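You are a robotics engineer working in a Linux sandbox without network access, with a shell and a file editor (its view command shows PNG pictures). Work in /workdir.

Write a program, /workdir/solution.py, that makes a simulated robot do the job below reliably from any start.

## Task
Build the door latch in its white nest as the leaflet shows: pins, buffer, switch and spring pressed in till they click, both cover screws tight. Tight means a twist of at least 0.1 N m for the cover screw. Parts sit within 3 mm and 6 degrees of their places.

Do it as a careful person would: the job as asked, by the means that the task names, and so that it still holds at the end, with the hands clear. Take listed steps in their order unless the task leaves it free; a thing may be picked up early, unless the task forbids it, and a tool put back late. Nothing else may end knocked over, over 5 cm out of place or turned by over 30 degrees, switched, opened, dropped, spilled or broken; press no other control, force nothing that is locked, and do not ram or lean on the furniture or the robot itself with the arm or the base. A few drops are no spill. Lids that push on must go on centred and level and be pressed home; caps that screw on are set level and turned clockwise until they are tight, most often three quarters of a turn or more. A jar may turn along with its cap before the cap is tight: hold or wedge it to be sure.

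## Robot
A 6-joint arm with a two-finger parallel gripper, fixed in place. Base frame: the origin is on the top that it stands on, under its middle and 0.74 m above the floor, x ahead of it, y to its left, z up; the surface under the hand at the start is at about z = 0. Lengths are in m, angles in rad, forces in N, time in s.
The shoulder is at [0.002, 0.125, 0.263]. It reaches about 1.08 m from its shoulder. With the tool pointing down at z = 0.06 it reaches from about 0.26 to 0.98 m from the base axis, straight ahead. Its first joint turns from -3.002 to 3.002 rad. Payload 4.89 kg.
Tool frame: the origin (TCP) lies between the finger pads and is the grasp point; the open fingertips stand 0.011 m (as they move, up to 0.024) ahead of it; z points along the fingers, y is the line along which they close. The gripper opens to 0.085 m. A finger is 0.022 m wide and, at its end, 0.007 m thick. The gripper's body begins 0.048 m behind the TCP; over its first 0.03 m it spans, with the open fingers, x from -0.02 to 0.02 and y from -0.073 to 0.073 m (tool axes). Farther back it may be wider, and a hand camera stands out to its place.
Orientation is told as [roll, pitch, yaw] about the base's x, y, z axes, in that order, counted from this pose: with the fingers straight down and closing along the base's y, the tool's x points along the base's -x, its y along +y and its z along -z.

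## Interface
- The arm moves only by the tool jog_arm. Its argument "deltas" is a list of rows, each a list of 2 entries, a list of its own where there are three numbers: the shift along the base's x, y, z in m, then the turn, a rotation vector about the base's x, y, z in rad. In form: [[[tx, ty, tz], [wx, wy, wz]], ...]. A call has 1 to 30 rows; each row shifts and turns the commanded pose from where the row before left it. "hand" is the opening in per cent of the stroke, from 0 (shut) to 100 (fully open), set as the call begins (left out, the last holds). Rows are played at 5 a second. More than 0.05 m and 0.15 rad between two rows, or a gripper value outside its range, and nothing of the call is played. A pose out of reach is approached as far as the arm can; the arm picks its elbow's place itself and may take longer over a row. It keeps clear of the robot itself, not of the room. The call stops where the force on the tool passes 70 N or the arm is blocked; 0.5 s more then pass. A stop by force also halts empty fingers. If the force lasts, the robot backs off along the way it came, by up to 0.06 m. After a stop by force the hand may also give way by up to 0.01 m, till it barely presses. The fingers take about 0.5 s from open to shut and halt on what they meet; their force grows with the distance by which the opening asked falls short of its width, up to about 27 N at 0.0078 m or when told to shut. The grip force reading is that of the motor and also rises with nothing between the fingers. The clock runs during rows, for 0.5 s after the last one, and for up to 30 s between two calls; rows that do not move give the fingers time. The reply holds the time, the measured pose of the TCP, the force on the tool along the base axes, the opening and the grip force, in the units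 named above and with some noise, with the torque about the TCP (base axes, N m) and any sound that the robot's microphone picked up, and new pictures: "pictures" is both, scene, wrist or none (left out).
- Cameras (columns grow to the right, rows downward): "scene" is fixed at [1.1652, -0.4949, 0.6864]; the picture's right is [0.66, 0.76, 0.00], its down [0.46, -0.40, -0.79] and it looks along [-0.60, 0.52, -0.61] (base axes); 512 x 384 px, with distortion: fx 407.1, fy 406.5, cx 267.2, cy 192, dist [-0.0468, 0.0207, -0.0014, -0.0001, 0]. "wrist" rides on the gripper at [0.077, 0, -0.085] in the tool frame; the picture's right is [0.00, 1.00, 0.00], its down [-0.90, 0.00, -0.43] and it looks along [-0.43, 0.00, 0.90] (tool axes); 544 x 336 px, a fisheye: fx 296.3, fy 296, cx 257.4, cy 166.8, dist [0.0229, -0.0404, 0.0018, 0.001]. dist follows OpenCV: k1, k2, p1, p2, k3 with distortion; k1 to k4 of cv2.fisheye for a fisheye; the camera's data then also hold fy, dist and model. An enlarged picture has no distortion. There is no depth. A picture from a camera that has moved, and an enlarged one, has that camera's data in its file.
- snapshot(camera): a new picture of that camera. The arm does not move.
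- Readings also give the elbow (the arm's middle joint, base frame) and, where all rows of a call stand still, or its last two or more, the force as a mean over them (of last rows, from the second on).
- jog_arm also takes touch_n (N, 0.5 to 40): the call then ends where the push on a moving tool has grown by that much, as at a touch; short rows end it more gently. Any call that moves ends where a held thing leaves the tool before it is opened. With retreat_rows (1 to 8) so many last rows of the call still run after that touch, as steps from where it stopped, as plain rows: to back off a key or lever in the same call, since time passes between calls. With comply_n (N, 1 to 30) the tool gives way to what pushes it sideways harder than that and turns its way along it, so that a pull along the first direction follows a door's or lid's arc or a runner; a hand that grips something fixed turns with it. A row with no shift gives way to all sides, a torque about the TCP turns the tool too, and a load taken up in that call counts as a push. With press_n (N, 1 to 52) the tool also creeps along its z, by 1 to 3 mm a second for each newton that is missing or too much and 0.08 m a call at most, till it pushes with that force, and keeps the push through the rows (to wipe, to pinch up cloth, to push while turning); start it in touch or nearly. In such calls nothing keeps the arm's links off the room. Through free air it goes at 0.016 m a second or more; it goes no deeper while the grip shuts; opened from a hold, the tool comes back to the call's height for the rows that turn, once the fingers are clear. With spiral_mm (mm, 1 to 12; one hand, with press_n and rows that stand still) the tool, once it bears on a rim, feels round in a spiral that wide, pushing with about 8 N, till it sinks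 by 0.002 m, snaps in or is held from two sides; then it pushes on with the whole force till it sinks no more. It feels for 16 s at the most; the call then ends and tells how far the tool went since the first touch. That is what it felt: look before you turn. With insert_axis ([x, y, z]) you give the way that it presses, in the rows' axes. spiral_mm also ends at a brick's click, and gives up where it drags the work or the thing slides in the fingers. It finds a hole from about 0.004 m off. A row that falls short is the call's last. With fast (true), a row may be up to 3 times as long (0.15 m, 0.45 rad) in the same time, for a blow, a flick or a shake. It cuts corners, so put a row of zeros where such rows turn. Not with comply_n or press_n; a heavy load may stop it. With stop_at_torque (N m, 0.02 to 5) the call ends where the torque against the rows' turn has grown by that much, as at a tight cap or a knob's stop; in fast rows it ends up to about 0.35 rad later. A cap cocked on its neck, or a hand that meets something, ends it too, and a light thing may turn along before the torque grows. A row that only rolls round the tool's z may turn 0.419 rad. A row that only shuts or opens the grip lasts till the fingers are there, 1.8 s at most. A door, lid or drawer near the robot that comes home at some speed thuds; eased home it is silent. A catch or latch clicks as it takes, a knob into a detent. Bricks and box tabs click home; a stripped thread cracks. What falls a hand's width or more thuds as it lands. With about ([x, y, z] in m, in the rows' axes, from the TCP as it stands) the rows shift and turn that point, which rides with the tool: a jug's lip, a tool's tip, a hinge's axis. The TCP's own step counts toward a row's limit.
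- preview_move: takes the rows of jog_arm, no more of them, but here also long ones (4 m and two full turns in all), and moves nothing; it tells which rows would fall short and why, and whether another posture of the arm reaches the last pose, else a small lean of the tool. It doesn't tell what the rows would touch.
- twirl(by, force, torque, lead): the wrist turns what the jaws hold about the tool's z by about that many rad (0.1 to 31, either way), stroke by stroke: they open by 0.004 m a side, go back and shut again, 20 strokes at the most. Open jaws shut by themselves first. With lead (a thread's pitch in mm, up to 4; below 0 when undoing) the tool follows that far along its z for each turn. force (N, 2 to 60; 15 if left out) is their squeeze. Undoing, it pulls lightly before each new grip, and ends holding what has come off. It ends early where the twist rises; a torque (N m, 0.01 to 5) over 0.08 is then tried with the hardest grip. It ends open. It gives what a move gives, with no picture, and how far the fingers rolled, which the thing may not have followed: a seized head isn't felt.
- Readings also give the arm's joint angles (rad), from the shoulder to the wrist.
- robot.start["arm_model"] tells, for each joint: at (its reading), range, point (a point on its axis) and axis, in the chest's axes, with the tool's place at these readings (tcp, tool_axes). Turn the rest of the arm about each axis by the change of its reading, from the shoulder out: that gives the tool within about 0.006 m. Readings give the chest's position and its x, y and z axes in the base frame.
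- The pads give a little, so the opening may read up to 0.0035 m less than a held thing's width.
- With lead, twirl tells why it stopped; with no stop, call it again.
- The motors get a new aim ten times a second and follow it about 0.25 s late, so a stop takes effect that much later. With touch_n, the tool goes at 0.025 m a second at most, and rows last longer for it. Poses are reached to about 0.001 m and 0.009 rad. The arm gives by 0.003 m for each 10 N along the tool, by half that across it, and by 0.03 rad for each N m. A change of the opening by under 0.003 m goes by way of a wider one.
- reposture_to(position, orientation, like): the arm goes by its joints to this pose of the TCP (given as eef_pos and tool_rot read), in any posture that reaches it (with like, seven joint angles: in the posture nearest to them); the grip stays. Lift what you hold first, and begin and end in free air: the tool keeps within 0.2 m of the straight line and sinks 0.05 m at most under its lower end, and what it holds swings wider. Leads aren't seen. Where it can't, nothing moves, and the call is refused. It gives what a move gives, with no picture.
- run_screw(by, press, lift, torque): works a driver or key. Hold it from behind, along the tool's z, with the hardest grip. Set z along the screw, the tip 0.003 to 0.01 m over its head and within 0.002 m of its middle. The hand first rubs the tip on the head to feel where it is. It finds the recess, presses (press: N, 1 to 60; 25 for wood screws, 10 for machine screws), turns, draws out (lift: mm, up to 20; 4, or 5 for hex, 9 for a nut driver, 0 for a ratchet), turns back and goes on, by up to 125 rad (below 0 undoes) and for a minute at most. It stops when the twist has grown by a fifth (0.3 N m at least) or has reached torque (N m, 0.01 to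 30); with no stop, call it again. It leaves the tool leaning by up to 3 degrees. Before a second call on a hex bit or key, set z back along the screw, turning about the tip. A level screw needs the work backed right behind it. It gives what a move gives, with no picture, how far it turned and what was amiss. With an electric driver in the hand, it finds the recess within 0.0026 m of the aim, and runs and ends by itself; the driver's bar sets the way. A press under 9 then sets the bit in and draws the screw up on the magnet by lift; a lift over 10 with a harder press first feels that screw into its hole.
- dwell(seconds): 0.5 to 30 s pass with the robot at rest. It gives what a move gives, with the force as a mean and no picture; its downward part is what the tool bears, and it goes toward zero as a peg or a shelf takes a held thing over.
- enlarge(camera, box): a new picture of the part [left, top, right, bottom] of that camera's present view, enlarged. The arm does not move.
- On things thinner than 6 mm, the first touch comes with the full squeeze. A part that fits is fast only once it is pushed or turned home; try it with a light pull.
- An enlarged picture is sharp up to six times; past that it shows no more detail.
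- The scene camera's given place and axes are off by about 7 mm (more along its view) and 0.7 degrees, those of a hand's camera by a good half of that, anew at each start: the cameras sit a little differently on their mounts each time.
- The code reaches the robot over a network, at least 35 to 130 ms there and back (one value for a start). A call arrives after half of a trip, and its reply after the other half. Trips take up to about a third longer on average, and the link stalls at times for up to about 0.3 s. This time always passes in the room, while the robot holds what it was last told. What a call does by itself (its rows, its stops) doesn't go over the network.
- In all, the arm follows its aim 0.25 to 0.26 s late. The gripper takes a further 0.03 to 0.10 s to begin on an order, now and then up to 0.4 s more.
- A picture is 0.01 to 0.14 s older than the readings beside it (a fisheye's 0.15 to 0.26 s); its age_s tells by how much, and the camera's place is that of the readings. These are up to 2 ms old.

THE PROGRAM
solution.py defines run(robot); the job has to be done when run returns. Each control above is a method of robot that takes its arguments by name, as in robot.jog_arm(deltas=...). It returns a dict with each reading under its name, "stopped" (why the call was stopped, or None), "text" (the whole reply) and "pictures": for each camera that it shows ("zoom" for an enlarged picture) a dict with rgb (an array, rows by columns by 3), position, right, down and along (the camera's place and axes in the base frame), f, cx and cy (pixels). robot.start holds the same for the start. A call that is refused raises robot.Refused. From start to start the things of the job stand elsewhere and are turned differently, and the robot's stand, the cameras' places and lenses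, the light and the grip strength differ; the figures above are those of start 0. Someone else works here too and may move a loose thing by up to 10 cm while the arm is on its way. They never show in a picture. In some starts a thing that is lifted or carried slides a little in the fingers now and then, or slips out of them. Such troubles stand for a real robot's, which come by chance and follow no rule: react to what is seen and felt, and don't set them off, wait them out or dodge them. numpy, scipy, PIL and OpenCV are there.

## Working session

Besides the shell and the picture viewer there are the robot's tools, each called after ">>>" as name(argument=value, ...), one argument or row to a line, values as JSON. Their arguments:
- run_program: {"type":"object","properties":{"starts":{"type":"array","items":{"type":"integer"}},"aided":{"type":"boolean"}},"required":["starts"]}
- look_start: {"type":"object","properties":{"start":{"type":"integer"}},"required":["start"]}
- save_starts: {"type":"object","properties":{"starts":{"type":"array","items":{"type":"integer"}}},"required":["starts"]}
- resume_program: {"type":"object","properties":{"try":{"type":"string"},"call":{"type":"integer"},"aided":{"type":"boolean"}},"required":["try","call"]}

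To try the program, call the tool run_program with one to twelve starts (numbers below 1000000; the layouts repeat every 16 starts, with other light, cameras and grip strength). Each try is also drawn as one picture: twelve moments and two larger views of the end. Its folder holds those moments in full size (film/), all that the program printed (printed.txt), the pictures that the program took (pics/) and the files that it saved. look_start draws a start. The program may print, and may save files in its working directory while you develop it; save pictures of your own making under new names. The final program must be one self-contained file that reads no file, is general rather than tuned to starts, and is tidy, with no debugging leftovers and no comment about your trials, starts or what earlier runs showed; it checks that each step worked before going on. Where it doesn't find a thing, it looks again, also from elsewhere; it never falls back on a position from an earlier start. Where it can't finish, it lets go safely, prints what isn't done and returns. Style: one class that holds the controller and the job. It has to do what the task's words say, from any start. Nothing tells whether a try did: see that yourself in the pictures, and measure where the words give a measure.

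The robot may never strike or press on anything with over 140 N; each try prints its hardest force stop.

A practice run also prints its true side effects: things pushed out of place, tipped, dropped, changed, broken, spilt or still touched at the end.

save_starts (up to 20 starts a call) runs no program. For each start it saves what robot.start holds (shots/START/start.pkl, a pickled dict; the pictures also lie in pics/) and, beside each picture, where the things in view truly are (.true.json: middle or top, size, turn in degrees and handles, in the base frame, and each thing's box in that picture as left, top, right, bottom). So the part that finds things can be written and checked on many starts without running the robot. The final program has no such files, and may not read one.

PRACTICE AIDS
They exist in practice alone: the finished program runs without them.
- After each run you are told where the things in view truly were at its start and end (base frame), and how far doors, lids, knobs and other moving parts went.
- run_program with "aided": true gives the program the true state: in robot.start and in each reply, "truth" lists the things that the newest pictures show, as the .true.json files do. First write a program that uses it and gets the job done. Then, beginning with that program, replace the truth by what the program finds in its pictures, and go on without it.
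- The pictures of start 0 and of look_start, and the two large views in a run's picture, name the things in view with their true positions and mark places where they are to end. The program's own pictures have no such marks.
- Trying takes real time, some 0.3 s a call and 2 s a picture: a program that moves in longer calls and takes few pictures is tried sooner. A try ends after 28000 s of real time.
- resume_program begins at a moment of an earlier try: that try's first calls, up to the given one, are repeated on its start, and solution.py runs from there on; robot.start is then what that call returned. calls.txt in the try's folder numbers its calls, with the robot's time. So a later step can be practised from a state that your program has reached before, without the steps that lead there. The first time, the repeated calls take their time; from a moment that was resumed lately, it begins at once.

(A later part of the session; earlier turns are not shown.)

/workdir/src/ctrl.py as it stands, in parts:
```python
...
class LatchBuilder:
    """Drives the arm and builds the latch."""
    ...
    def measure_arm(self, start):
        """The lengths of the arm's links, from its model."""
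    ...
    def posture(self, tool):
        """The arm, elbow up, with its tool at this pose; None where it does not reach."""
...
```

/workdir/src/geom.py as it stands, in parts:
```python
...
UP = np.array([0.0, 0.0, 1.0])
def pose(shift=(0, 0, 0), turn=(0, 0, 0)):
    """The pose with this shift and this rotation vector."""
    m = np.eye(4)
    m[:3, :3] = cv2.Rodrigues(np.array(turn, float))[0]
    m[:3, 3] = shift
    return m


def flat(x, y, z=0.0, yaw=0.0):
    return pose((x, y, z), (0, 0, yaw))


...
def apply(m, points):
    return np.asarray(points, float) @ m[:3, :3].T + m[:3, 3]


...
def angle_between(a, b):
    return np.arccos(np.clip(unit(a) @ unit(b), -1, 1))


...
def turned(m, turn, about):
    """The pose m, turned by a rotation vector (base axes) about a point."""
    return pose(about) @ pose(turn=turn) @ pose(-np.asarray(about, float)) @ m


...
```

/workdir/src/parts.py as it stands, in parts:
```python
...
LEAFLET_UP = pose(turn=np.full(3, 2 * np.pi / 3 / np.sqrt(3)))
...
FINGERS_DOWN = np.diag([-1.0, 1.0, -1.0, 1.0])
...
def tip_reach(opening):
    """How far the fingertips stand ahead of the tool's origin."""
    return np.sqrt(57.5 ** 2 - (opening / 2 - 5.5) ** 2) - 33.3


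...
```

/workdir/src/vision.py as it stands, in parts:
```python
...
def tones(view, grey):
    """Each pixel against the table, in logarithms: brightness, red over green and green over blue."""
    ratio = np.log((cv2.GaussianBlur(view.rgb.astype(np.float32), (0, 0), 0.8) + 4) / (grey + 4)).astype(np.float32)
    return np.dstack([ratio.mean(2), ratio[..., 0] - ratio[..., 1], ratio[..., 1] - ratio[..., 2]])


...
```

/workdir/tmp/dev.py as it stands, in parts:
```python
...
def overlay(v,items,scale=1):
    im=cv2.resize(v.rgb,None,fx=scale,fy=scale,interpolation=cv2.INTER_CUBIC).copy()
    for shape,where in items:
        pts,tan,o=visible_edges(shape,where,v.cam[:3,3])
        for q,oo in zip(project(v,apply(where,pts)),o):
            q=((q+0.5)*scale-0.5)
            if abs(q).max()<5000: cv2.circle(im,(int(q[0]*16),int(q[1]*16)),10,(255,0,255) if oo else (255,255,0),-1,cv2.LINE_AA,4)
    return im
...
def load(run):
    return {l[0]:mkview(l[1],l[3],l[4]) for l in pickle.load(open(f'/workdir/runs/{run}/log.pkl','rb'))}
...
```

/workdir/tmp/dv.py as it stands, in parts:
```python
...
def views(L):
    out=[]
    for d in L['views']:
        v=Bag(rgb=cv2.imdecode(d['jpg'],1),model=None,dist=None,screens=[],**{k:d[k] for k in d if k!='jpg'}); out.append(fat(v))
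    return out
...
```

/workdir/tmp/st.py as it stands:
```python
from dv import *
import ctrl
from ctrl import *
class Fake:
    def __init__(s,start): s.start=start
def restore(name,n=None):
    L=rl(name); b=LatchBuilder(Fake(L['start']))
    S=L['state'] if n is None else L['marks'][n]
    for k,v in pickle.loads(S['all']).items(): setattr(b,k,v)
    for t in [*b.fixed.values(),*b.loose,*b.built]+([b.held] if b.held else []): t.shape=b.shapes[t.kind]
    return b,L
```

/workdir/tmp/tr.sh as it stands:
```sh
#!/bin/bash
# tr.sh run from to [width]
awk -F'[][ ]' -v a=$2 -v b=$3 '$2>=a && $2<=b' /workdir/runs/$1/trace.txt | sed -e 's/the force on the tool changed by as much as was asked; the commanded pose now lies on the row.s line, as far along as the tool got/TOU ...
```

```bash
cd /workdir; tmp/tr.sh 035_start10 0 999 170 | grep -v "^\[[0-9]* [0-9]*s\]  .*TOUCH" | grep -v "MARK\|sits True\|set_in True\| pick True\|engage\|stroke False\|travel failed"
```

```text
[25 51s] survey 197.87 579.89 0.06 /0.0 -0.0 45.0; [stand, nest, leaflet, tray, tool] frame:0.81 cover:0.85 claw:0.89 pawl:0.89 lever:0.81 switch:0.73 spring:0.66(t12) pi
[27 86s] find frame 109.36 398.51 -0.01 /-0.0 -0.0 -57.2; 0.75 
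[27 86s] plan frame 1 (-0.1, 0.00 40.30 29.27 /0.0 180.0 0.0;, 12.4) 
[32 96s] close_on True 4.1 3.4 -0.44 -0.09 -0.05 /0.1 -0.1 -0.2; 
[35 102s] look_at_hold -0.11 0.19 1.23 /-0.6 -0.3 0.2; 0.73 cpu2
[37 108s] lower True -0.40 -0.32 3.15 /-0.2 -0.1 -0.1; [ 0.8  0.  -3.2] False cpu2
[40 110s] inspect -0.32 0.13 -0.73 /-0.2 -0.2 0.1; {centre: [0.198, 0.58, 0.032], yaw: 45.0, tilt: 0, foot_top_z: [0.02, 0.043]} 
[47 124s] press_home -0.2 False 
[48 124s] inspect -0.22 0.04 -1.10 /-0.3 -0.2 -0.1; {centre: [0.198, 0.58, 0.032], yaw: 45.0, tilt: 0, foot_top_z: [0.02, 0.043]} 
[48 124s] install DONE frame real 226 cpu 75 cpu4
[52 131s] find pin 61.50 635.47 -0.02 /-0.0 0.0 0.8; 0.78 
[52 131s] plan pin 24 (-0.2, 0.00 0.00 33.20 /0.0 180.0 0.0;, 19) 
[59 145s] close_on True 10.0 10 -0.28 0.02 -0.32 /0.3 -0.1 -0.0; 
[62 151s] look_at_hold 0.18 -0.11 0.02 /0.4 -0.3 0.1; 0.78 
[65 155s]  {press_n: 6.0} | heard: snap F [-1.9, -2.0, 1.5] w 0.01
[65 155s] lower True -0.25 -0.13 0.10 /0.0 -0.1 -0.0; [-1.9 -2.   1.5] True 
[68 158s] inspect -0.21 -0.02 -0.16 /0.0 0.1 -0.0; {centre: [0.185, 0.556, 0.035], yaw: 6.0, tilt: 0, foot_top_z: [0.02, 0.05]} 
[68 158s] install DONE pin real 252 cpu 77 cpu2
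[72 167s] find pin 259.14 704.38 -0.03 /0.0 0.0 0.7; 0.79 cpu2
[72 167s] plan pin 24 (-0.3, 0.00 0.00 33.20 /0.0 180.0 0.0;, 19) 
[78 180s] close_on True 9.8 10 -0.11 0.02 -0.13 /-0.2 0.3 0.0; 
[81 184s] look_at_hold -0.15 -0.05 0.02 /0.3 -0.7 0.0; 0.79 
[88 195s]  {press_n: 7, spiral_mm: 2.5} | went: [-0.0003, -0.0004, -0.0028] / heard: snap / row 3: SANK F [-1.0, -0.1, 0.7] w 0.0098
[88 195s] lower True -0.44 0.04 -0.01 /-0.1 0.1 -0.2; [-1.  -0.1  0.7] True 
[91 198s] inspect -0.34 0.11 -0.19 /-0.1 0.3 0.0; {centre: [0.211, 0.607, 0.035], yaw: -35.0, tilt: 0, foot_top_z: [0.02, 0.05]} 
[91 198s] install DONE pin real 294 cpu 81 cpu3
[95 206s] find buffer 431.69 802.85 7.49 /-97.4 -45.6 -97.4; 0.61 cpu2
[95 206s] plan buffer 24 None 
[95 206s] plan buffer 12 (25.4, 23.67 0.00 9.50 /-0.0 -90.0 -0.0;, 24) 
[108 234s] close_on True 14.3 15 0.27 -0.55 -0.31 /-0.1 0.1 -0.5; 
[110 239s]  {} | row 15: the held thing left the tool F [-1.2, -0.2, -0.7] w 0.0
[110 239s] set_down SLIPPED 198.08 643.10 20.10 /0.0 0.0 71.5; 209.50 647.60 70.00 /147.7 -45.5 -0.8;
[110 239s] restage SLIPPED 198.08 643.10 20.10 /0.0 0.0 71.5; 209.50 647.60 70.00 /147.7 -45.5 -0.8;
[117 260s] search buffer 0 cover:0.82 claw:0.89 pawl:0.89 lever:0.81 pin:0.47 switch:0.74 screw:0.46(t77) buffer:0.80(t90) screw:0.63 cpu6
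[121 276s] find buffer 194.18 735.80 7.45 /126.9 -0.9 126.9; 0.72 cpu14
[121 276s] plan buffer 24 None cpu2
[121 276s] plan buffer 12 (15.9, -21.90 0.00 24.08 /0.0 135.0 0.0;, 20) 
[129 297s] close_on True 14.9 15 0.39 -0.10 0.35 /-0.1 -0.2 0.3; 
[134 309s] set_down None 
[134 309s] restage None 
[138 319s] find buffer 48.00 393.94 1.02 /35.4 -20.4 115.9; 0.82 cpu2
[138 319s] plan buffer 24 (4.7, 3.33 0.00 32.37 /-0.0 -170.0 -0.0;, 24) cpu2
[148 341s] close_on True 14.4 15 -0.23 -0.60 -0.21 /0.1 0.2 -0.1; 
[151 348s] look_at_hold -0.49 0.12 0.04 /-0.2 -1.5 -0.1; 0.82 
[154 353s]  {press_n: 6.0} | heard: snap F [-1.9, -1.9, 3.6] w 0.0144
[154 353s] lower True -0.19 0.39 0.27 /-0.0 0.1 -0.2; [-1.9 -1.9  3.6] True 
[157 356s] inspect 0.19 0.16 -0.55 /-0.0 -0.1 0.0; {centre: [0.186, 0.592, 0.029], yaw: 19.0, tilt: 0, foot_top_z: [0.02, 0.038]} 
[157 356s] install DONE buffer real 455 cpu 107 cpu26
[161 364s] find switch 299.67 541.24 -0.02 /-0.0 0.0 13.8; 0.79 cpu5
[161 364s] plan switch 1 (4.0, -0.00 -11.00 35.16 /127.3 -127.3 -0.0;, 30.5) 
[171 384s] close_on True 22.0 21.5 0.41 0.26 -0.37 /-0.1 -0.0 0.1; 
[174 389s] look_at_hold -0.09 0.15 0.07 /-0.0 -0.5 -0.1; 0.89 
[177 393s]  {press_n: 6.0} | heard: snap F [2.3, 0.6, 0.6] w 0.022
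[177 393s] lower True -0.12 -0.60 -0.19 /0.3 -0.5 0.2; [2.3 0.6 0.6] True 
[180 397s] inspect 0.11 0.09 -0.31 /0.9 -0.9 -0.6; {centre: [0.164, 0.574, 0.029], yaw: 45.0, tilt: 0, foot_top_z: [0.02, 0.037]} 
[180 397s] install DONE switch real 506 cpu 113 cpu6
[194 425s] search spring 0 cover:0.92 claw:0.88 pawl:0.90 lever:0.85 screw:0.57 spring:0.65(t12) screw:0.76 screw:0.71(t178) cpu72
[212 493s] search spring 1 cover:0.91 claw:0.88 pawl:0.90 lever:0.85 spring:0.66(t12) pin:0.50 screw:0.76 pin:0.64(t175) cpu97
[242 587s] search spring 2 cover:0.94 claw:0.83 pawl:0.82 lever:0.91 spring:0.76(t12) pin:0.50 screw:0.67 cpu30
[246 622s] find spring 268.37 483.17 0.38 /12.0 -7.1 118.5; 0.79 cpu207
[246 622s] plan spring 1 (3.1, 0.00 0.00 36.20 /0.0 180.0 0.0;, 20.6) 
[253 635s] close_on True 12.0 11.6 0.20 0.54 -0.10 /0.4 -0.4 -0.0; 
[256 640s] look_at_hold 0.26 -0.12 0.20 /0.2 1.4 0.2; 0.86 
[260 646s]  {press_n: 6.0} | heard: snap F [-0.2, 0.3, 2.1] w 0.012
[260 646s] lower True 0.49 0.04 0.04 /0.1 -0.1 0.0; [-0.2  0.3  2.1] True 
[263 650s] inspect -0.08 -0.07 0.13 /0.3 0.7 0.5; {centre: [0.238, 0.6, 0.028], yaw: 45.0, tilt: 0, foot_top_z: [0.02, 0.036]} 
[263 650s] install DONE spring real 978 cpu 321 cpu208
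[265 654s] find claw -104.65 485.90 -0.02 /-0.0 -0.0 -24.7; 0.94 
[265 654s] plan claw 1 (1.5, 0.00 0.00 34.59 /127.3 127.3 0.0;, 27) 
[271 667s] close_on True 18.0 18 -0.44 -0.28 -0.14 /-0.3 -0.2 0.2; 
[275 678s] look_at_hold -0.10 -0.05 0.02 /0.1 0.2 -0.4; 0.83 
[279 690s]  {press_n: 7, spiral_mm: 2.5} | went: [0.0005, -0.0007, -0.0001] / row 3: SANK F [-0.4, 1.9, 0.8] w 0.018
[279 690s] lower True -0.15 -0.21 -0.21 /0.8 -0.3 -0.1; [-0.4  1.9  0.8] False 
[282 694s] inspect 0.19 -0.30 -0.74 /-0.9 0.2 -0.6; {centre: [0.195, 0.564, 0.034], yaw: 45.0, tilt: 1, foot_top_z: [0.026, 0.043]} 
[282 694s] install DONE claw real 1053 cpu 324 cpu3
[284 700s] find pawl 19.73 533.35 -0.04 /0.0 0.0 164.7; 0.92 
[284 700s] plan pawl 1 (4.1, 0.00 0.00 29.46 /139.9 113.3 0.0;, 30.6) 
[292 713s] close_on True 21.8 21.6 -0.07 0.03 0.21 /-0.2 0.0 -0.2; 
[295 719s] look_at_hold -0.14 -0.01 -0.17 /0.3 0.7 0.4; 0.95 
[298 742s]  {press_n: 7, spiral_mm: 2.5} | went: [-0.0005, 0.0004, -0.0004] F [-0.3, 3.4, 6.3] w 0.0218
[298 742s] lower True -0.34 -0.08 2.60 /-1.7 0.6 1.5; [-0.3  3.4  6.3] False 
[301 745s] inspect -0.25 -0.30 -0.99 /-0.5 2.3 0.9; {centre: [0.22, 0.592, 0.034], yaw: 47.0, tilt: 0, foot_top_z: [0.026, 0.042]} 
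[307 757s] press_home -0.1 False 
[308 757s] inspect -0.16 0.24 -0.57 /-0.4 0.6 1.4; {centre: [0.22, 0.592, 0.034], yaw: 47.0, tilt: 0, foot_top_z: [0.026, 0.042]} 
[308 757s] install DONE pawl real 1190 cpu 328 cpu5
[310 762s] find lever 198.66 224.07 -0.01 /-0.0 -0.0 94.0; 0.95 
[310 762s] plan lever 1 (5.6, 31.19 -15.61 26.11 /40.5 175.4 0.0;, 26.4) 
[318 775s] close_on True 17.8 17.4 -0.06 0.58 0.39 /-0.1 0.0 -0.2; 
[321 780s] look_at_hold -0.21 0.36 0.04 /-0.6 0.1 0.2; 0.88 
[324 791s]  {press_n: 7, spiral_mm: 2.5} | went: [0.0007, 0.0002, 0.0] / row 3: SANK F [-1.7, 0.9, 0.3] w 0.0178
[324 791s] lower True -0.26 -0.33 0.46 /0.7 0.6 1.2; [-1.7  0.9  0.3] False 
[327 794s] inspect -0.03 -0.47 -0.30 /0.1 0.2 1.0; {centre: [0.234, 0.614, 0.046], yaw: 46.0, tilt: 0, foot_top_z: [0.036, 0.056]} 
[327 794s] install DONE lever real 1261 cpu 331 cpu2
[329 798s] find cover 126.25 699.93 -0.00 /-0.0 0.0 16.9; 0.77 
[329 798s] plan cover 1 (-0.2, -4.00 17.05 29.13 /0.0 180.0 0.0;, 14.5) 
[336 809s] close_on True 6.2 5.5 0.27 -0.18 -0.19 /0.4 0.1 -0.3; 
[339 813s] look_at_hold -0.07 0.06 0.23 /-0.6 0.1 0.1; 0.81 
[342 825s]  {press_n: 7, spiral_mm: 2.5} | went: [-0.0004, 0.0, -0.0003] / row 3: SANK F [1.0, -1.3, 2.0] w 0.0062
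[342 825s] lower True -0.33 0.47 -0.59 /0.5 0.2 -0.1; [ 1.  -1.3  2. ] False 
[345 828s] inspect -0.10 0.50 -0.84 /0.8 0.0 -0.0; {centre: [0.191, 0.587, 0.052], yaw: 45.0, tilt: 0, foot_top_z: [0.043, 0.06]} 
[345 828s] install DONE cover real 1322 cpu 332 cpu2
[353 850s] find screw 440.13 618.85 -0.01 /-0.0 -0.0 1.0; 0.67 cpu6
[353 850s] plan screw 24 (0.9, 0.00 0.00 31.70 /0.0 180.0 0.0;, 20) 
[360 864s] close_on True 11.0 11 -0.18 -0.10 -0.41 /0.3 -0.2 0.0; 
[361 866s] free_turn 141.29 562.95 40.06 /0.0 0.0 -135.0; 4.71 
[363 873s] look_at_hold -0.20 0.18 0.03 /-0.4 -1.4 0.0; 0.82 
[368 883s]  {press_n: 7, spiral_mm: 2.5} | went: [0.0003, -0.0002, -0.0002] / row 3: SANK F [-0.7, 0.6, 0.9] w 0.0102
[368 883s] lower True -0.34 0.18 -0.89 /-0.9 -0.1 0.1; [-0.7  0.6  0.9] False 
[373 895s] inspect -0.28 0.24 -0.42 /0.2 0.1 -0.0; {centre: [0.142, 0.563, 0.047], yaw: -61.0, tilt: 0, foot_top_z: [0.039, 0.055]} 
[373 895s] install DONE screw real 1436 cpu 340 cpu7
[387 924s] search screw 0 screw:0.84 cpu52
[391 963s] find screw 368.46 712.90 2.01 /0.0 -0.0 45.6; 0.74 cpu55
[391 963s] plan screw 24 (4.6, 0.00 0.00 38.20 /0.0 180.0 0.0;, 20) cpu3
[400 983s] close_on True 10.5 11 0.15 0.15 0.51 /-0.2 -0.1 0.1; 
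[401 984s] free_turn 214.87 636.45 40.06 /0.0 0.0 -135.0; 4.71 
[403 991s] look_at_hold 0.08 0.13 -0.00 /-0.2 -0.9 0.0; 0.87 
[409 1002s]  {press_n: 7, spiral_mm: 2.5} | went: [0.0007, -0.0004, -0.0006] / row 3: SANK F [-0.1, 1.3, 0.6] w 0.0105
[409 1002s] lower True -0.00 0.54 -1.05 /-0.8 0.1 -0.6; [-0.1  1.3  0.6] False 
[414 1014s] inspect -0.51 0.32 -0.40 /0.1 0.4 -0.0; {centre: [0.215, 0.636, 0.047], yaw: -20.0, tilt: 0, foot_top_z: [0.039, 0.055]} 
[414 1014s] install DONE screw real 1640 cpu 398 cpu58
[418 1023s] find_block 242.64 844.99 6.00 /0.0 0.0 27.1; {centre: [0.243, 0.844, 0.159], yaw: 27.0, tilt: 0, foot_top_z: [0.092, 0.226]} 
[423 1034s] close_on True 41.8 42 0.71 -0.19 -0.13 /0.2 -0.3 0.3; 
[425 1038s] take_driver None 
[425 1038s] free_turn 141.29 562.95 50.06 /-0.0 -0.0 -135.0; 4.71 
[427 1044s] look_at_hold 0.09 -0.01 4.13 /0.0 0.0 0.2; 0.85 
[431 1050s] look_at_hold 0.60 0.04 -0.10 /-0.0 0.3 -0.1; 0.86 
[431 1050s] gauge_tip -0.01 0.02 197.14 /0.3 -179.7 -0.0; 
[455 1095s] move True 12 (0.7, 0.7, 1.5)
[468 1137s]  {press_n: 7, spiral_mm: 2.5} | went: [-0.0006, 0.0005, 0.0] F [1.6, -0.8, 2.8] w 0.0418
[474 1160s]  {press_n: 7, spiral_mm: 2.5} | went: [-0.0005, 0.0003, 0.0] F [0.1, -0.7, 3.1] w 0.0418
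[476 1162s] free_turn 141.29 562.95 50.06 /-0.0 -0.0 -135.0; 4.71 
[478 1165s] look_at_hold -1.07 0.07 2.85 /-0.0 -0.4 0.1; 0.84 
[482 1171s] look_at_hold 0.16 0.20 -0.12 /-0.1 0.1 -0.0; 0.87 
[482 1171s] gauge_tip -0.93 0.30 200.52 /0.3 -180.0 0.1; 
[492 1194s]  {fast: True, stop_at_torque: 0.1} | row 4: the torque grew by the amount asked F [0.6, -0.3, -2.2] w 0.0418
[495 1198s] stroke True 0.08 -0.25 -3.18 /-0.3 -0.1 -65.5; 1.14 0.269 [-0.6 -0.4  9.9] 
[496 1200s] drive None cpu2
[496 1200s] free_turn 214.87 636.45 50.06 /-0.0 -0.0 -135.0; 4.71 
[498 1204s] look_at_hold -0.41 0.24 -0.11 /-0.1 -0.1 -0.1; 0.8 
[502 1210s] look_at_hold -0.01 0.06 -0.09 /-0.0 -0.0 -0.1; 0.92 
[502 1210s] gauge_tip -1.35 0.59 200.36 /0.1 179.9 -0.2; 
[529 1264s] move True 8 (0.7, 0.7, 1.5)
[531 1282s]  {press_n: 7, spiral_mm: 2.5} | went: [0.0007, 0.0006, 0.0] F [-0.9, 1.1, 3.4] w 0.0418
[541 1310s]  {press_n: 7, spiral_mm: 2.5} | went: [0.0009, 0.0008, 0.0] F [-0.7, 0.1, 3.6] w 0.0418
[543 1312s] free_turn 214.87 636.45 50.06 /-0.0 -0.0 -135.0; 4.71 
[545 1314s] look_at_hold -0.47 0.82 4.18 /-0.3 -0.2 0.1; 0.84 
[549 1321s] look_at_hold -0.01 0.05 -0.08 /-0.0 0.0 -0.1; 0.89 
[549 1321s] gauge_tip -1.83 1.47 204.74 /0.0 179.7 -0.7; 
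[572 1365s]  {fast: True, stop_at_torque: 0.1} | row 7: the torque grew by the amount asked F [0.1, 0.3, -2.4] w 0.0418
[575 1369s] stroke True 0.18 0.05 -2.82 /0.1 -0.3 -116.5; 2.03 0.27 [-0.9  0.4  9.1] 
[576 1371s] drive None cpu2
[580 1377s] find_block 242.65 845.15 6.00 /0.0 -0.0 27.1; {centre: [0.166, 0.82, 0.162]} 
[582 1380s] look_at_hold -0.52 -0.02 -0.07 /0.0 -0.2 0.0; 0.94 
[589 1393s] return_driver None 
[591 1395s] END real 2542 cpu 403
```

```bash
cd /workdir; tmp/tr.sh 035_start9 135 232 260 | grep -v "^\[[0-9]* [0-9]*s\]  .*TOUCH" | grep -v "MARK\|sits\|set_in\| pick True" | head -50; echo; tmp/tr.sh 035_start5 150 222 210 | grep -v "^\[[0-9]* [0-9]*s\]  .*TOUCH" | grep -v "MARK\|sits\|set_in\| pick True" | head -50
```

```text
[139 298s] move True 10 (0.4, 0.4, 1.2)
[140 300s] lower True 0.06 -0.03 0.03 /-0.3 -0.3 0.1; [-0.7  0.3  5.4] False 
[143 304s] inspect 0.27 0.48 0.01 /-0.4 -0.3 0.3; {centre: [0.472, 0.29, 0.029], yaw: 0.0, tilt: 0, foot_top_z: [0.02, 0.037]} 
[149 315s] press_home 0.18 True 
[150 315s] inspect -0.01 0.59 0.07 /-0.6 0.4 -0.5; {centre: [0.472, 0.29, 0.029], yaw: 0.0, tilt: 0, foot_top_z: [0.02, 0.037]} 
[150 315s] install DONE switch real 414 cpu 98 cpu7
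[154 324s] find spring 608.27 262.67 5.76 /0.4 -127.1 -127.1; 0.78 cpu4
[154 324s] plan spring 1 None 
[154 324s] plan spring 12 None 
[154 324s] plan spring 12 None 
[154 324s] plan spring 3 None 
[154 324s] plan spring 3 None 
[154 324s] plan spring 3 None 
[154 324s] plan spring 3 None 
[154 324s] plan spring 3 None 
[154 324s] plan spring 3 (4.3, -6.91 21.16 7.87 /90.0 -0.3 0.3;, np.float64(24.83359866108367)) 
[160 345s] close_on True 15.5 15.83359866108367 -0.35 -0.49 0.32 /-0.1 0.2 0.1; 
[165 356s] set_down None 
[165 356s] restage None cpu5
[169 364s] find spring 532.74 78.88 5.78 /52.1 -91.0 -91.0; 0.67 cpu4
[169 364s] plan spring 1 None 
[169 364s] plan spring 12 (24.3, -8.30 15.06 31.59 /110.4 110.4 -29.6;, 35.2) 
[173 378s]  {touch_n: 4} | the forearm leant on something, up to 67 N / hardest press of base, trunk or arm so far: 64 N / stops so far: 1 / row 7: the arm was blocked (forearm on something outside) F [0.1, 0.2, 0.1] w 0.0354
[173 378s] close_on False 35.4 26.2 3.60 0.25 -1.87 /-0.3 0.1 -0.1; 
[174 380s]  {} | hardest press of base, trunk or arm so far: 64 N / stops so far: 1 F [0.3, -0.5, -0.1] w 0.0354
[174 380s] pick False 35.4 
[174 380s] restage None 
[175 386s]  {} | hardest press of base, trunk or arm so far: 64 N / stops so far: 1 F [0.4, 0.0, -0.7] w 0.0354
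[177 391s]  {} | hardest press of base, trunk or arm so far: 64 N / stops so far: 1 F [0.3, 0.8, 0.9] w 0.0354
[179 397s]  {} | hardest press of base, trunk or arm so far: 64 N / stops so far: 1 F [0.1, -0.1, 0.2] w 0.0354
[180 397s] search spring 0 cover:0.68 pawl:0.82 lever:0.87 buffer:0.38(t90) screw:0.82! screw:0.74! screw:0.56(t77) 
[181 402s]  {} | hardest press of base, trunk or arm so far: 64 N / stops so far: 1 F [-0.4, -0.6, -0.1] w 0.0354
[183 405s]  {} | hardest press of base, trunk or arm so far: 64 N / stops so far: 1 F [-0.3, -0.5, 0.3] w 0.0354
[185 408s]  {} | hardest press of base, trunk or arm so far: 64 N / stops so far: 1 F [0.1, 0.3, 0.7] w 0.0354
[187 413s]  {} | hardest press of base, trunk or arm so far: 64 N / stops so far: 1 F [0.1, -1.0, 0.3] w 0.0354
[189 416s]  {} | hardest press of base, trunk or arm so far: 64 N / stops so far: 1 F [0.2, -0.7, 0.6] w 0.0354
[191 420s]  {} | hardest press of base, trunk or arm so far: 64 N / stops so far: 1 F [0.9, 0.0, -0.3] w 0.0354
[193 423s]  {} | hardest press of base, trunk or arm so far: 64 N / stops so far: 1 F [0.0, -0.6, 0.4] w 0.0354
[195 426s]  {} | hardest press of base, trunk or arm so far: 64 N / stops so far: 1 F [-0.6, 0.1, -0.2] w 0.0354
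[196 426s] search spring 1 cover:0.74 pawl:0.85 lever:0.87 pin:0.64 spring:0.70(t12) pin:0.55 screw:0.40 screw:0.42 buffer:0.44(t34) screw:0.34(t77) screw:0.31(t77) pin:0.55 buffer:0.31(t34) cpu50
[197 460s]  {} | hardest press of base, trunk or arm so far: 64 N / stops so far: 1 F [-1.1, 0.9, -1.0] w 0.0354
[199 465s]  {} | hardest press of base, trunk or arm so far: 64 N / stops so far: 1 F [0.4, -0.3, -1.0] w 0.0354
[200 465s] find spring 533.09 78.69 5.78 /52.4 -90.7 -90.7; 0.75 cpu58
[200 465s] plan spring 1 None 
[200 465s] plan spring 12 None 
[200 465s] plan spring 12 None 
[200 465s] plan spring 3 None 
[200 465s] plan spring 3 None 
[200 465s] plan spring 3 None 
[200 465s] plan spring 3 None 

[150 308s]  {press_n: 6.0} | heard: snap F [0.3, 0.0, 2.7] w 0.012
[150 308s] lower True 0.14 -0.24 -0.50 /0.2 -0.1 -0.2; [0.3 0.  2.7] True 
[153 311s] inspect 0.04 0.03 0.29 /0.1 0.7 0.1; {centre: [0.459, -0.309, 0.028], yaw: -45.0, tilt: 0, foot_top_z: [0.02, 0.036]} 
[153 311s] install DONE spring real 436 cpu 105 cpu6
[155 315s] find claw 275.46 -267.95 -0.00 /0.0 0.0 -115.6; 0.93 
[155 315s] plan claw 1 (1.1, 0.00 0.00 34.59 /127.3 127.3 0.0;, 27) 
[162 329s] close_on True 17.9 18 -0.02 0.17 0.08 /0.1 -0.1 0.3; 
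[165 334s] look_at_hold -0.14 0.29 0.13 /-0.4 0.3 -0.2; 0.89 
[168 346s]  {press_n: 7, spiral_mm: 2.5} | went: [0.0004, 0.0006, 0.0] / row 3: SANK F [-0.1, -0.3, 0.8] w 0.0179
[168 346s] lower True 0.09 0.59 -0.36 /-0.4 -0.6 -0.2; [-0.1 -0.3  0.8] False 
[171 349s] inspect 0.61 0.45 -0.66 /0.9 0.0 -0.3; {centre: [0.423, -0.265, 0.034], yaw: -45.0, tilt: 1, foot_top_z: [0.026, 0.043]} 
[171 349s] install DONE claw real 492 cpu 108 cpu3
[187 382s] search pawl 0 cover:0.79 pin:0.61 screw:0.62(t180) buffer:0.31 cpu48
[203 445s] search pawl 1 cover:0.82 pin:0.67(t180) pin:0.51 cpu45
```

View /workdir/runs/035_start9/film.png

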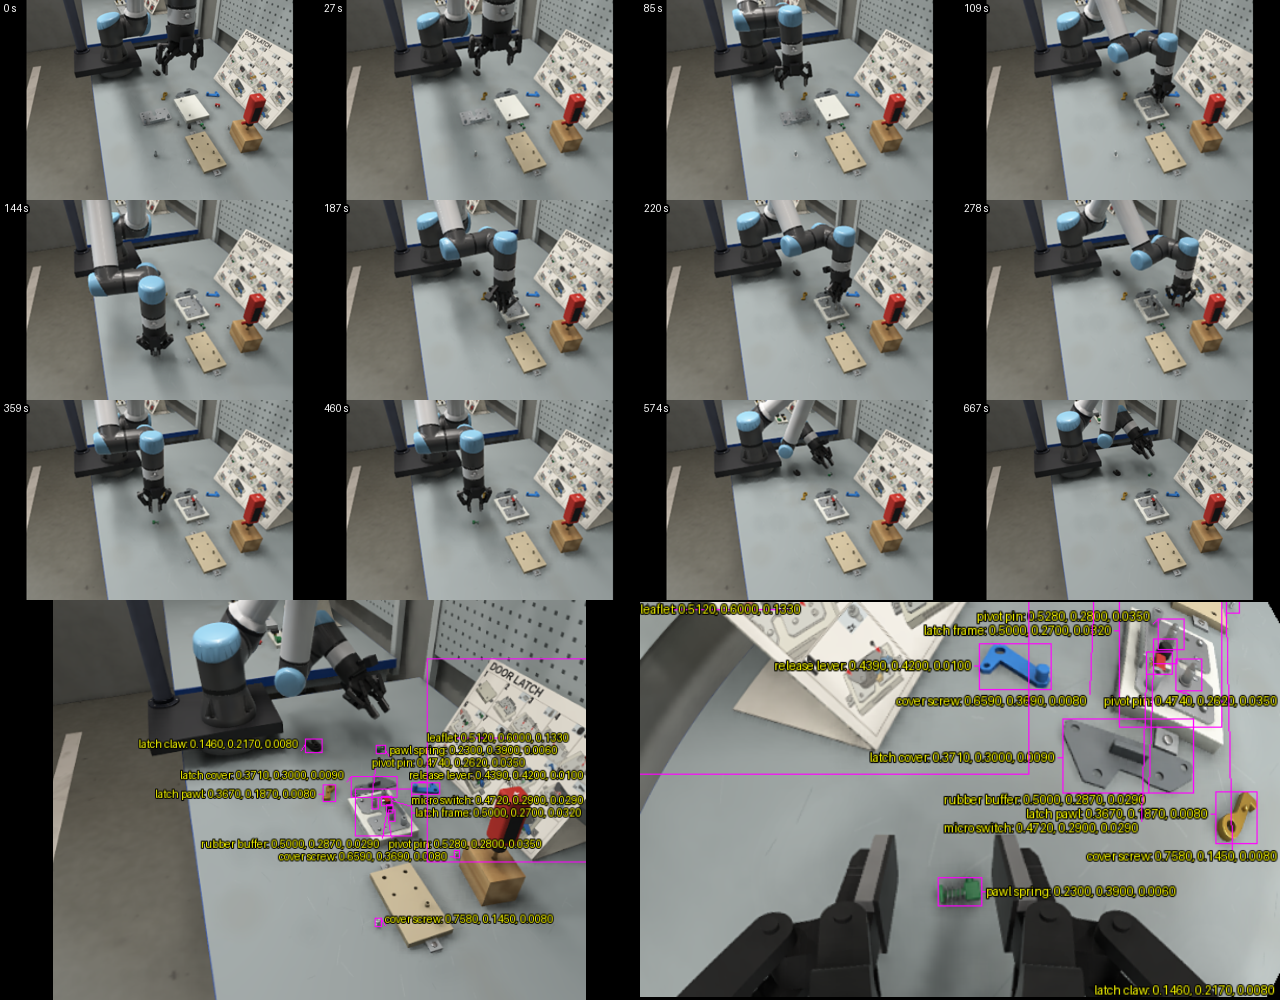

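```bash
cd /workdir; cat > tmp/fk.py <<'E'
import sys; sys.path.insert(0,'/workdir/tmp')
from st import *
def fk(start,q):
    m=start['arm_model']; P=np.array(m['point'])*1000+np.array(start['chest position'])*1000; A=np.array(m['axis']); q0=np.array(m['at'])
    T=np.eye(4); pts=[]; axes=[]
    for i in range(len(q)):
        pts.append(apply(T,P[i])); axes.append(T[:3,:3]@A[i])
        T=T@turned(np.eye(4),A[i]*(q[i]-q0[i]),P[i])
    tcp=apply(T,(np.array(m['tcp'])+start['chest position'])*1000)
    return np.array(pts),np.array(axes),tcp
def toolof(r):
    t=pose(np.array(r['eef_pos'])*1000); t[:3,:3]=Rotation.from_euler('xyz',r['tool_rot']).as_matrix()@FINGERS_DOWN[:3,:3]; return t
E
python3 - <<'E'
import sys; sys.path.insert(0,'tmp')
from fk import *
b,L=restore('035_start9')
print(L['start']['arm_model']); print(b.arm)
for n,name,k,r in L['calls']:
    if n in (170,171,172,173,230) and 'joint angles' in r:
        P,A,tcp=fk(L['start'],r['joint angles']); t=toolof(r); p=b.posture(t)
        print(n,r['joint angles'],r['eef_pos'],t[:3,2]); print(P); print(np.array(p.links).reshape(-1,6),p.span,p.roll)
E
```

```text
{'at': [0.03403, 0.21904, 0.0, 1.67377, 1.89194, 1.57167, 0.03508], 'range': [[-2.96706, 2.96706], [-1.65806, 1.95477], [0.0, 0.0], [0.03491, 2.86234], [-1.15192, 4.76475], [-2.96706, 2.96706], [-3.05433, 3.05433]], 'point': [[0.06, 0.0, 0.0], [0.0553, 0.1379, 0.0], [0.0553, 0.1379, 0.0], [0.1521, 0.0101, 0.4149], [0.5237, 0.0228, 0.2908], [0.5194, 0.1497, 0.2908], [0.6192, 0.153, 0.1907]], 'axis': [[0.0, 0.0, 1.0], [-0.034, 0.9994, 0.0], [0.0, 0.0, 0.0], [-0.034, 0.9994, 0.0], [0.034, -0.9994, 0.0], [-0.9994, -0.034, 0.0009], [-0.0009, -0.0009, -1.0]], 'slides': [False, False, False, False, False, False, False], 'tcp': [0.6191, 0.1529, 0.0487], 'tool_axes':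 [[-1.0, 0.0011, 0.0009], [0.0011, 1.0, -0.0009], [-0.0009, -0.0009, -1.0]]}
namespace(foot=array([ 60. ,   0. , 263.1]), offset=np.float64(133.8954), upper=np.float64(425.0641557189965), fore=np.float64(391.9804288968684), wrist=np.float64(99.95958999999989), hand=np.float64(241.8970500000001))
170 [0.253, 1.026, 0.0, 2.41, 4.314, 2.229, -2.667] [0.5095, 0.1022, 0.0626] [ 0.74 -0.44 -0.51]
[[ 60.     0.   263.1 ]
 [ 25.46 133.59 263.1 ]
 [ 25.46 133.59 263.1 ]
 [410.22  97.73 483.36]
 [300.05  69.31 108.26]
 [268.28 192.24 108.27]
 [404.34 164.22 134.64]]
[[329.73 208.05 185.05 267.93 192.07 108.13]
 [267.93 192.07 108.13 301.45  62.44 108.13]
 [301.45  62.44 108.13 412.14  91.06 483.06]
 [378.62 220.69 483.06  26.48 129.63 263.1 ]] 293.61973629414547 -2.6678703223165168
172 [0.253, 1.08, 0.0, 2.386, 4.358, 2.229, -2.686] [0.5104, 0.1021, 0.0489] [ 0.75 -0.44 -0.5 ]
[[ 60.     0.   263.1 ]
 [ 25.46 133.59 263.1 ]
 [ 25.46 133.59 263.1 ]
 [421.22 100.57 463.42]
 [300.2   69.35  91.9 ]
 [268.44 192.28  91.91]
 [404.12 164.17 120.02]]
[[329.22 208.17 169.05 268.42 192.4   91.29]
 [268.42 192.4   91.29 302.04  62.8   91.29]
 [302.04  62.8   91.29 423.24  94.24 462.73]
 [389.62 223.84 462.73  26.38 129.6  263.1 ]] 303.39271502769975 -2.6861110313958285
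173 [0.257, 1.154, 0.0, 2.347, 4.384, 2.239, -2.676] [0.5103, 0.1017, 0.0249] [ 0.74 -0.44 -0.5 ]
[[ 60.     0.   263.1 ]
 [ 24.92 133.45 263.1 ]
 [ 24.92 133.45 263.1 ]
 [434.14 105.52 435.15]
 [300.76  70.53  68.23]
 [268.5  193.33  68.25]
 [404.27 164.94  95.63]]
[[330.29 209.28 145.47 268.93 193.19  68.21]
 [268.93 193.19  68.21 302.89  63.67  68.21]
 [302.89  63.67  68.21 435.93  98.55 435.27]
 [401.98 228.07 435.27  26.05 129.52 263.1 ]] 317.85082772868924 -2.6754716832753465
230 [1.114, 0.92, 0.0, 2.623, 4.309, 2.005, -2.601] [0.2121, 0.3814, 0.0711] [ 0.66  0.38 -0.65]
[[ 60.     0.   263.1 ]
 [-63.84  60.85 263.1 ]
 [-63.84  60.85 263.1 ]
 [202.93 306.58 520.59]
 [135.3  169.13 159.78]
 [ 21.36 225.15 159.79]
 [118.64 327.68 163.69]]
[[ 53.3  289.95 229.    21.55 225.34 159.65]
 [ 21.55 225.34 159.65 141.72 166.29 159.65]
 [141.72 166.29 159.65 209.17 303.54 520.57]
 [ 89.   362.6  520.57 -60.17  59.05 263.1 ]] 212.2032185162733 -2.5995045907545027
```

```bash
cd /workdir; tmp/tr.sh 035_start5 171 235 250 | head -30; python3 - <<'E'
import sys; sys.path.insert(0,'tmp')
from fk import *
import glob
for run in sorted(glob.glob('runs/03[45]_start*')):
    b,L=restore(run[5:]+'/..'+'/'+run[5:]) if 0 else (None,pickle.load(open(run+'/log.pkl','rb')))
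    b=LatchBuilder.__new__(LatchBuilder); b.measure_arm(L['start']); k0=0
    for n,name,k,r in L['calls']:
        if 'robot' in r['text'] and 'body' in r['text'] and k0<3:
            k0+=1; t=toolof(r); p=b.posture(t)
            print(run,n,r['joint angles'],r['eef_pos'],t[:3,2],p and (round(p.span),round(p.roll,2)))
E
```

```text
[171 349s] inspect 0.61 0.45 -0.66 /0.9 0.0 -0.3; {centre: [0.423, -0.265, 0.034], yaw: -45.0, tilt: 1, foot_top_z: [0.026, 0.043]} 
[171 349s] sits True 
[171 349s] set_in True 
[171 349s] install DONE claw real 492 cpu 108 cpu3
[171 349s] MARK find pawl real 493 cpu 109
[187 382s] search pawl 0 cover:0.79 pin:0.61 screw:0.62(t180) buffer:0.31 cpu48
[203 445s] search pawl 1 cover:0.82 pin:0.67(t180) pin:0.51 cpu45
[223 522s]  {} | out of reach, approached as far as the arm can: row 13 (row 13: the arm would meet the robots body; short by 0.008 m and 0.017 rad) F [0.3, -0.8, -0.3] w 0.0225
[223 522s] travel failed 116.86 140.56 332.27 /124.5 115.0 -15.8;
[226 528s]  {} | out of reach, approached as far as the arm can: row 14 (row 14: the arm would meet the robots body; short by 0.023 m and 0.052 rad) F [-0.1, -0.6, 0.1] w 0.0225
[226 528s] travel failed -86.16 -128.68 351.06 /177.6 -14.5 17.6;
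[227 530s]  {} | out of reach, approached as far as the arm can: row 3 (row 3: the arm would meet the robots body; short by 0.033 m and 0.052 rad) F [-0.8, -0.1, -0.1] w 0.0225
[227 530s] travel failed -85.64 -141.57 351.06 /-177.3 -16.5 -17.6;
[228 531s]  {} | out of reach, approached as far as the arm can: row 3 (row 3: the arm would meet the robots body; short by 0.024 m and 0.122 rad) F [-0.2, 0.0, -0.2] w 0.0225
[228 531s] travel failed -82.24 -116.40 351.06 /170.6 -44.7 16.9;
[229 532s]  {} | out of reach, approached as far as the arm can: row 3 (row 3: the arm would meet the robots body; short by 0.024 m and 0.122 rad) F [-0.4, -0.1, -0.9] w 0.0225
[229 532s] travel failed -80.74 -153.50 351.06 /-169.9 -46.6 -16.9;
[230 533s]  {} | out of reach, approached as far as the arm can: row 3 (row 3: the arm would meet the robots body; short by 0.018 m and 0.14 rad) F [-1.0, 0.4, -0.2] w 0.0225
[230 533s] travel failed -74.35 -106.19 351.06 /158.6 -72.9 15.7;
[231 534s]  {} | out of reach, approached as far as the arm can: row 3 (row 3: the arm would meet the robots body; short by 0.014 m and 0.14 rad) F [0.8, -0.6, -0.3] w 0.0225
[231 534s] travel failed -72.06 -163.04 351.06 /-157.7 -74.6 -15.6;
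[232 537s]  {} | out of reach, approached as far as the arm can: row 8 (row 8: the arm would meet the robots body; short by 0.005 m and 0.122 rad) F [-0.2, 0.9, 0.3] w 0.0225
[232 537s] travel failed 12.80 -363.59 332.27 /-55.5 156.7 7.0;
[233 538s]  {} | out of reach, approached as far as the arm can: row 3 (row 3: the arm would meet the robots body; short by 0.013 m and 0.14 rad) F [-0.5, -0.2, 1.4] w 0.0225
[233 538s] travel failed 123.76 -407.25 332.27 /-129.2 110.3 16.4;
[234 539s]  {} | out of reach, approached as far as the arm can: row 3 (row 3: the arm would meet the robots body; short by 0.034 m and 0.14 rad) F [-0.3, -0.6, 0.2] w 0.0225
[234 539s] travel failed 100.09 -325.98 351.06 /-132.9 -109.6 -13.2;
[235 540s]  {} | out of reach, approached as far as the arm can: row 3 (row 3: the arm would meet the robots body; short by 0.042 m and 0.07 rad) F [0.0, 0.0, 0.3] w 0.0225
[235 540s] travel failed 87.92 -321.72 351.06 /-151.2 -85.6 -15.0;
runs/035_start1 18 [0.482, -0.764, 0.0, 2.29, 1.36, 1.749, 1.997] [0.1564, 0.1531, 0.3362] [-0.06 -0.23 -0.97] (339, np.float64(2.0))
runs/035_start1 168 [0.485, -0.77, 0.0, 2.295, 1.367, 1.747, 1.932] [0.156, 0.1539, 0.3353] [-0.06 -0.23 -0.97] (337, np.float64(1.93))
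runs/035_start1 193 [-2.78, -0.958, 0.0, 2.272, 1.136, 1.651, -0.424] [0.019, -0.138, 0.3515] [ 0.14  0.14 -0.98] (345, np.float64(-0.42))
runs/035_start5 223 [0.534, -0.867, 0.0, 2.321, 1.299, 1.765, 2.189] [0.125, 0.1402, 0.3337] [-0.03 -0.24 -0.97] (327, np.float64(2.19))
runs/035_start5 226 [-2.594, -0.813, 0.0, 2.262, 1.262, 1.588, 0.48] [0.0134, -0.1804, 0.3465] [ 0.15  0.11 -0.98] (349, np.float64(0.48))
runs/035_start5 227 [-2.592, -0.815, 0.0, 2.262, 1.264, 1.588, 0.482] [0.0136, -0.1803, 0.3465] [ 0.15  0.11 -0.98] (349, np.float64(0.48))
runs/035_start9 220 [1.117, 0.92, 0.0, 2.625, 4.306, 2.009, -2.587] [0.2106, 0.3803, 0.0703] [ 0.66  0.37 -0.66] (211, np.float64(-2.59))
runs/035_start9 225 [1.114, 0.913, 0.0, 2.627, 4.299, 2.005, -2.588] [0.2112, 0.3806, 0.0712] [ 0.65  0.38 -0.66] (211, np.float64(-2.59))
runs/035_start9 230 [1.114, 0.92, 0.0, 2.623, 4.309, 2.005, -2.601] [0.2121, 0.3814, 0.0711] [ 0.66  0.38 -0.65] (212, np.float64(-2.6))
```

```bash
cd /workdir; cat > tmp/rep.py <<'E'
import sys; sys.path.insert(0,'/workdir/tmp')
from fk import *
def getviews(b,L,lo,hi):
    out=[]
    for v in views(L):
        if lo<=v.n<=hi:
            v.cam=v.tool@b.mount; v.tone=tones(v,b.grey)
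            v.screens=[(b.shapes["finger"], v.tool @ flat(0, 0, 0, side) @ flat(0, v.width / 2, tip_reach(v.width)) @ LEAFLET_UP) for side in (0, np.pi)]
            out.append(v)
    return out
def show(ims,name,cols=4,size=400):
    ims=[cv2.resize(i,(size,size)) for i in ims]
    while len(ims)%cols: ims.append(np.zeros_like(ims[0]))
    cv2.imwrite(name,np.vstack([np.hstack(ims[i:i+cols]) for i in range(0,len(ims),cols)])[...,::-1])
def world(b): return ' '.join(f"{t.kind}:{t.agreement:.2f}{'!' if t.sure else ''}@{t.where[0,3]:.0f},{t.where[1,3]:.0f}"+(f"(t{np.degrees(angle_between(t.where[:3,2],UP)):.0f})" if t.where[2,2]<0.99 else '') for t in b.loose)
E
python3 - <<'E'
import sys; sys.path.insert(0,'tmp')
from rep import *
b,L=restore('035_start5',171); print(world(b))
V=getviews(b,L,172,203); print([v.n for v in V])
show([overlay(v,[(t.shape,t.where) for t in b.loose]) for v in V],'tmp/a.png',5,320)
import glob
for s in range(16):
    try: st=pickle.load(open(f'shots/{s}/start.pkl','rb')); print(s,st['joint angles'],st['eef_pos'])
    except Exception as e: pass
E
```

```text
cover:0.81@505,-162 lever:0.54@293,-172 pin:0.50@707,-490 screw:0.61!@609,-310
[173, 175, 177, 179, 181, 183, 185, 187, 189, 191, 193, 195, 197, 199, 201, 203]
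0 [0.435, -0.154, 0.0, 2.002, 1.848, 1.571, 0.435] [0.377, 0.295, 0.3332]
1 [-0.473, -0.157, 0.0, 1.993, 1.836, 1.571, -0.473] [0.4878, -0.0682, 0.3381]
2 [0.298, 0.216, 0.0, 1.766, 1.984, 1.571, 0.298] [0.5465, 0.2903, 0.279]
3 [0.85, 0.094, 0.0, 1.815, 1.908, 1.571, 0.848] [0.2962, 0.4711, 0.3144]
4 [0.347, 0.284, 0.0, 1.696, 1.981, 1.571, 0.347] [0.5587, 0.3232, 0.2727]
5 [-0.96, 0.047, 0.0, 2.009, 2.056, 1.571, -0.96] [0.4376, -0.3053, 0.2628]
6 [-0.712, 0.052, 0.0, 1.901, 1.953, 1.571, -0.712] [0.5154, -0.2167, 0.2996]
7 [-0.915, 0.031, 0.0, 2.075, 2.108, 1.571, -0.915] [0.4411, -0.2755, 0.2451]
8 [-1.3, 0.202, 0.0, 1.592, 1.792, 1.571, -1.3] [0.3397, -0.5109, 0.3511]
9 [0.033, 0.22, 0.0, 1.674, 1.892, 1.571, 0.035] [0.6189, 0.1528, 0.3116]
10 [1.637, 0.318, 0.0, 1.665, 1.981, 1.571, 1.637] [-0.1134, 0.5817, 0.2682]
12 [0.771, -0.237, 0.0, 2.08, 1.843, 1.571, 0.77] [0.2377, 0.3595, 0.3288]
13 [-0.456, -0.054, 0.0, 2.094, 2.04, 1.571, -0.456] [0.5018, -0.0669, 0.2677]
14 [-0.555, 0.007, 0.0, 1.84, 1.847, 1.571, -0.555] [0.5388, -0.1392, 0.3388]
15 [-0.693, 0.009, 0.0, 1.885, 1.895, 1.571, -0.693] [0.5115, -0.2007, 0.3215]
```

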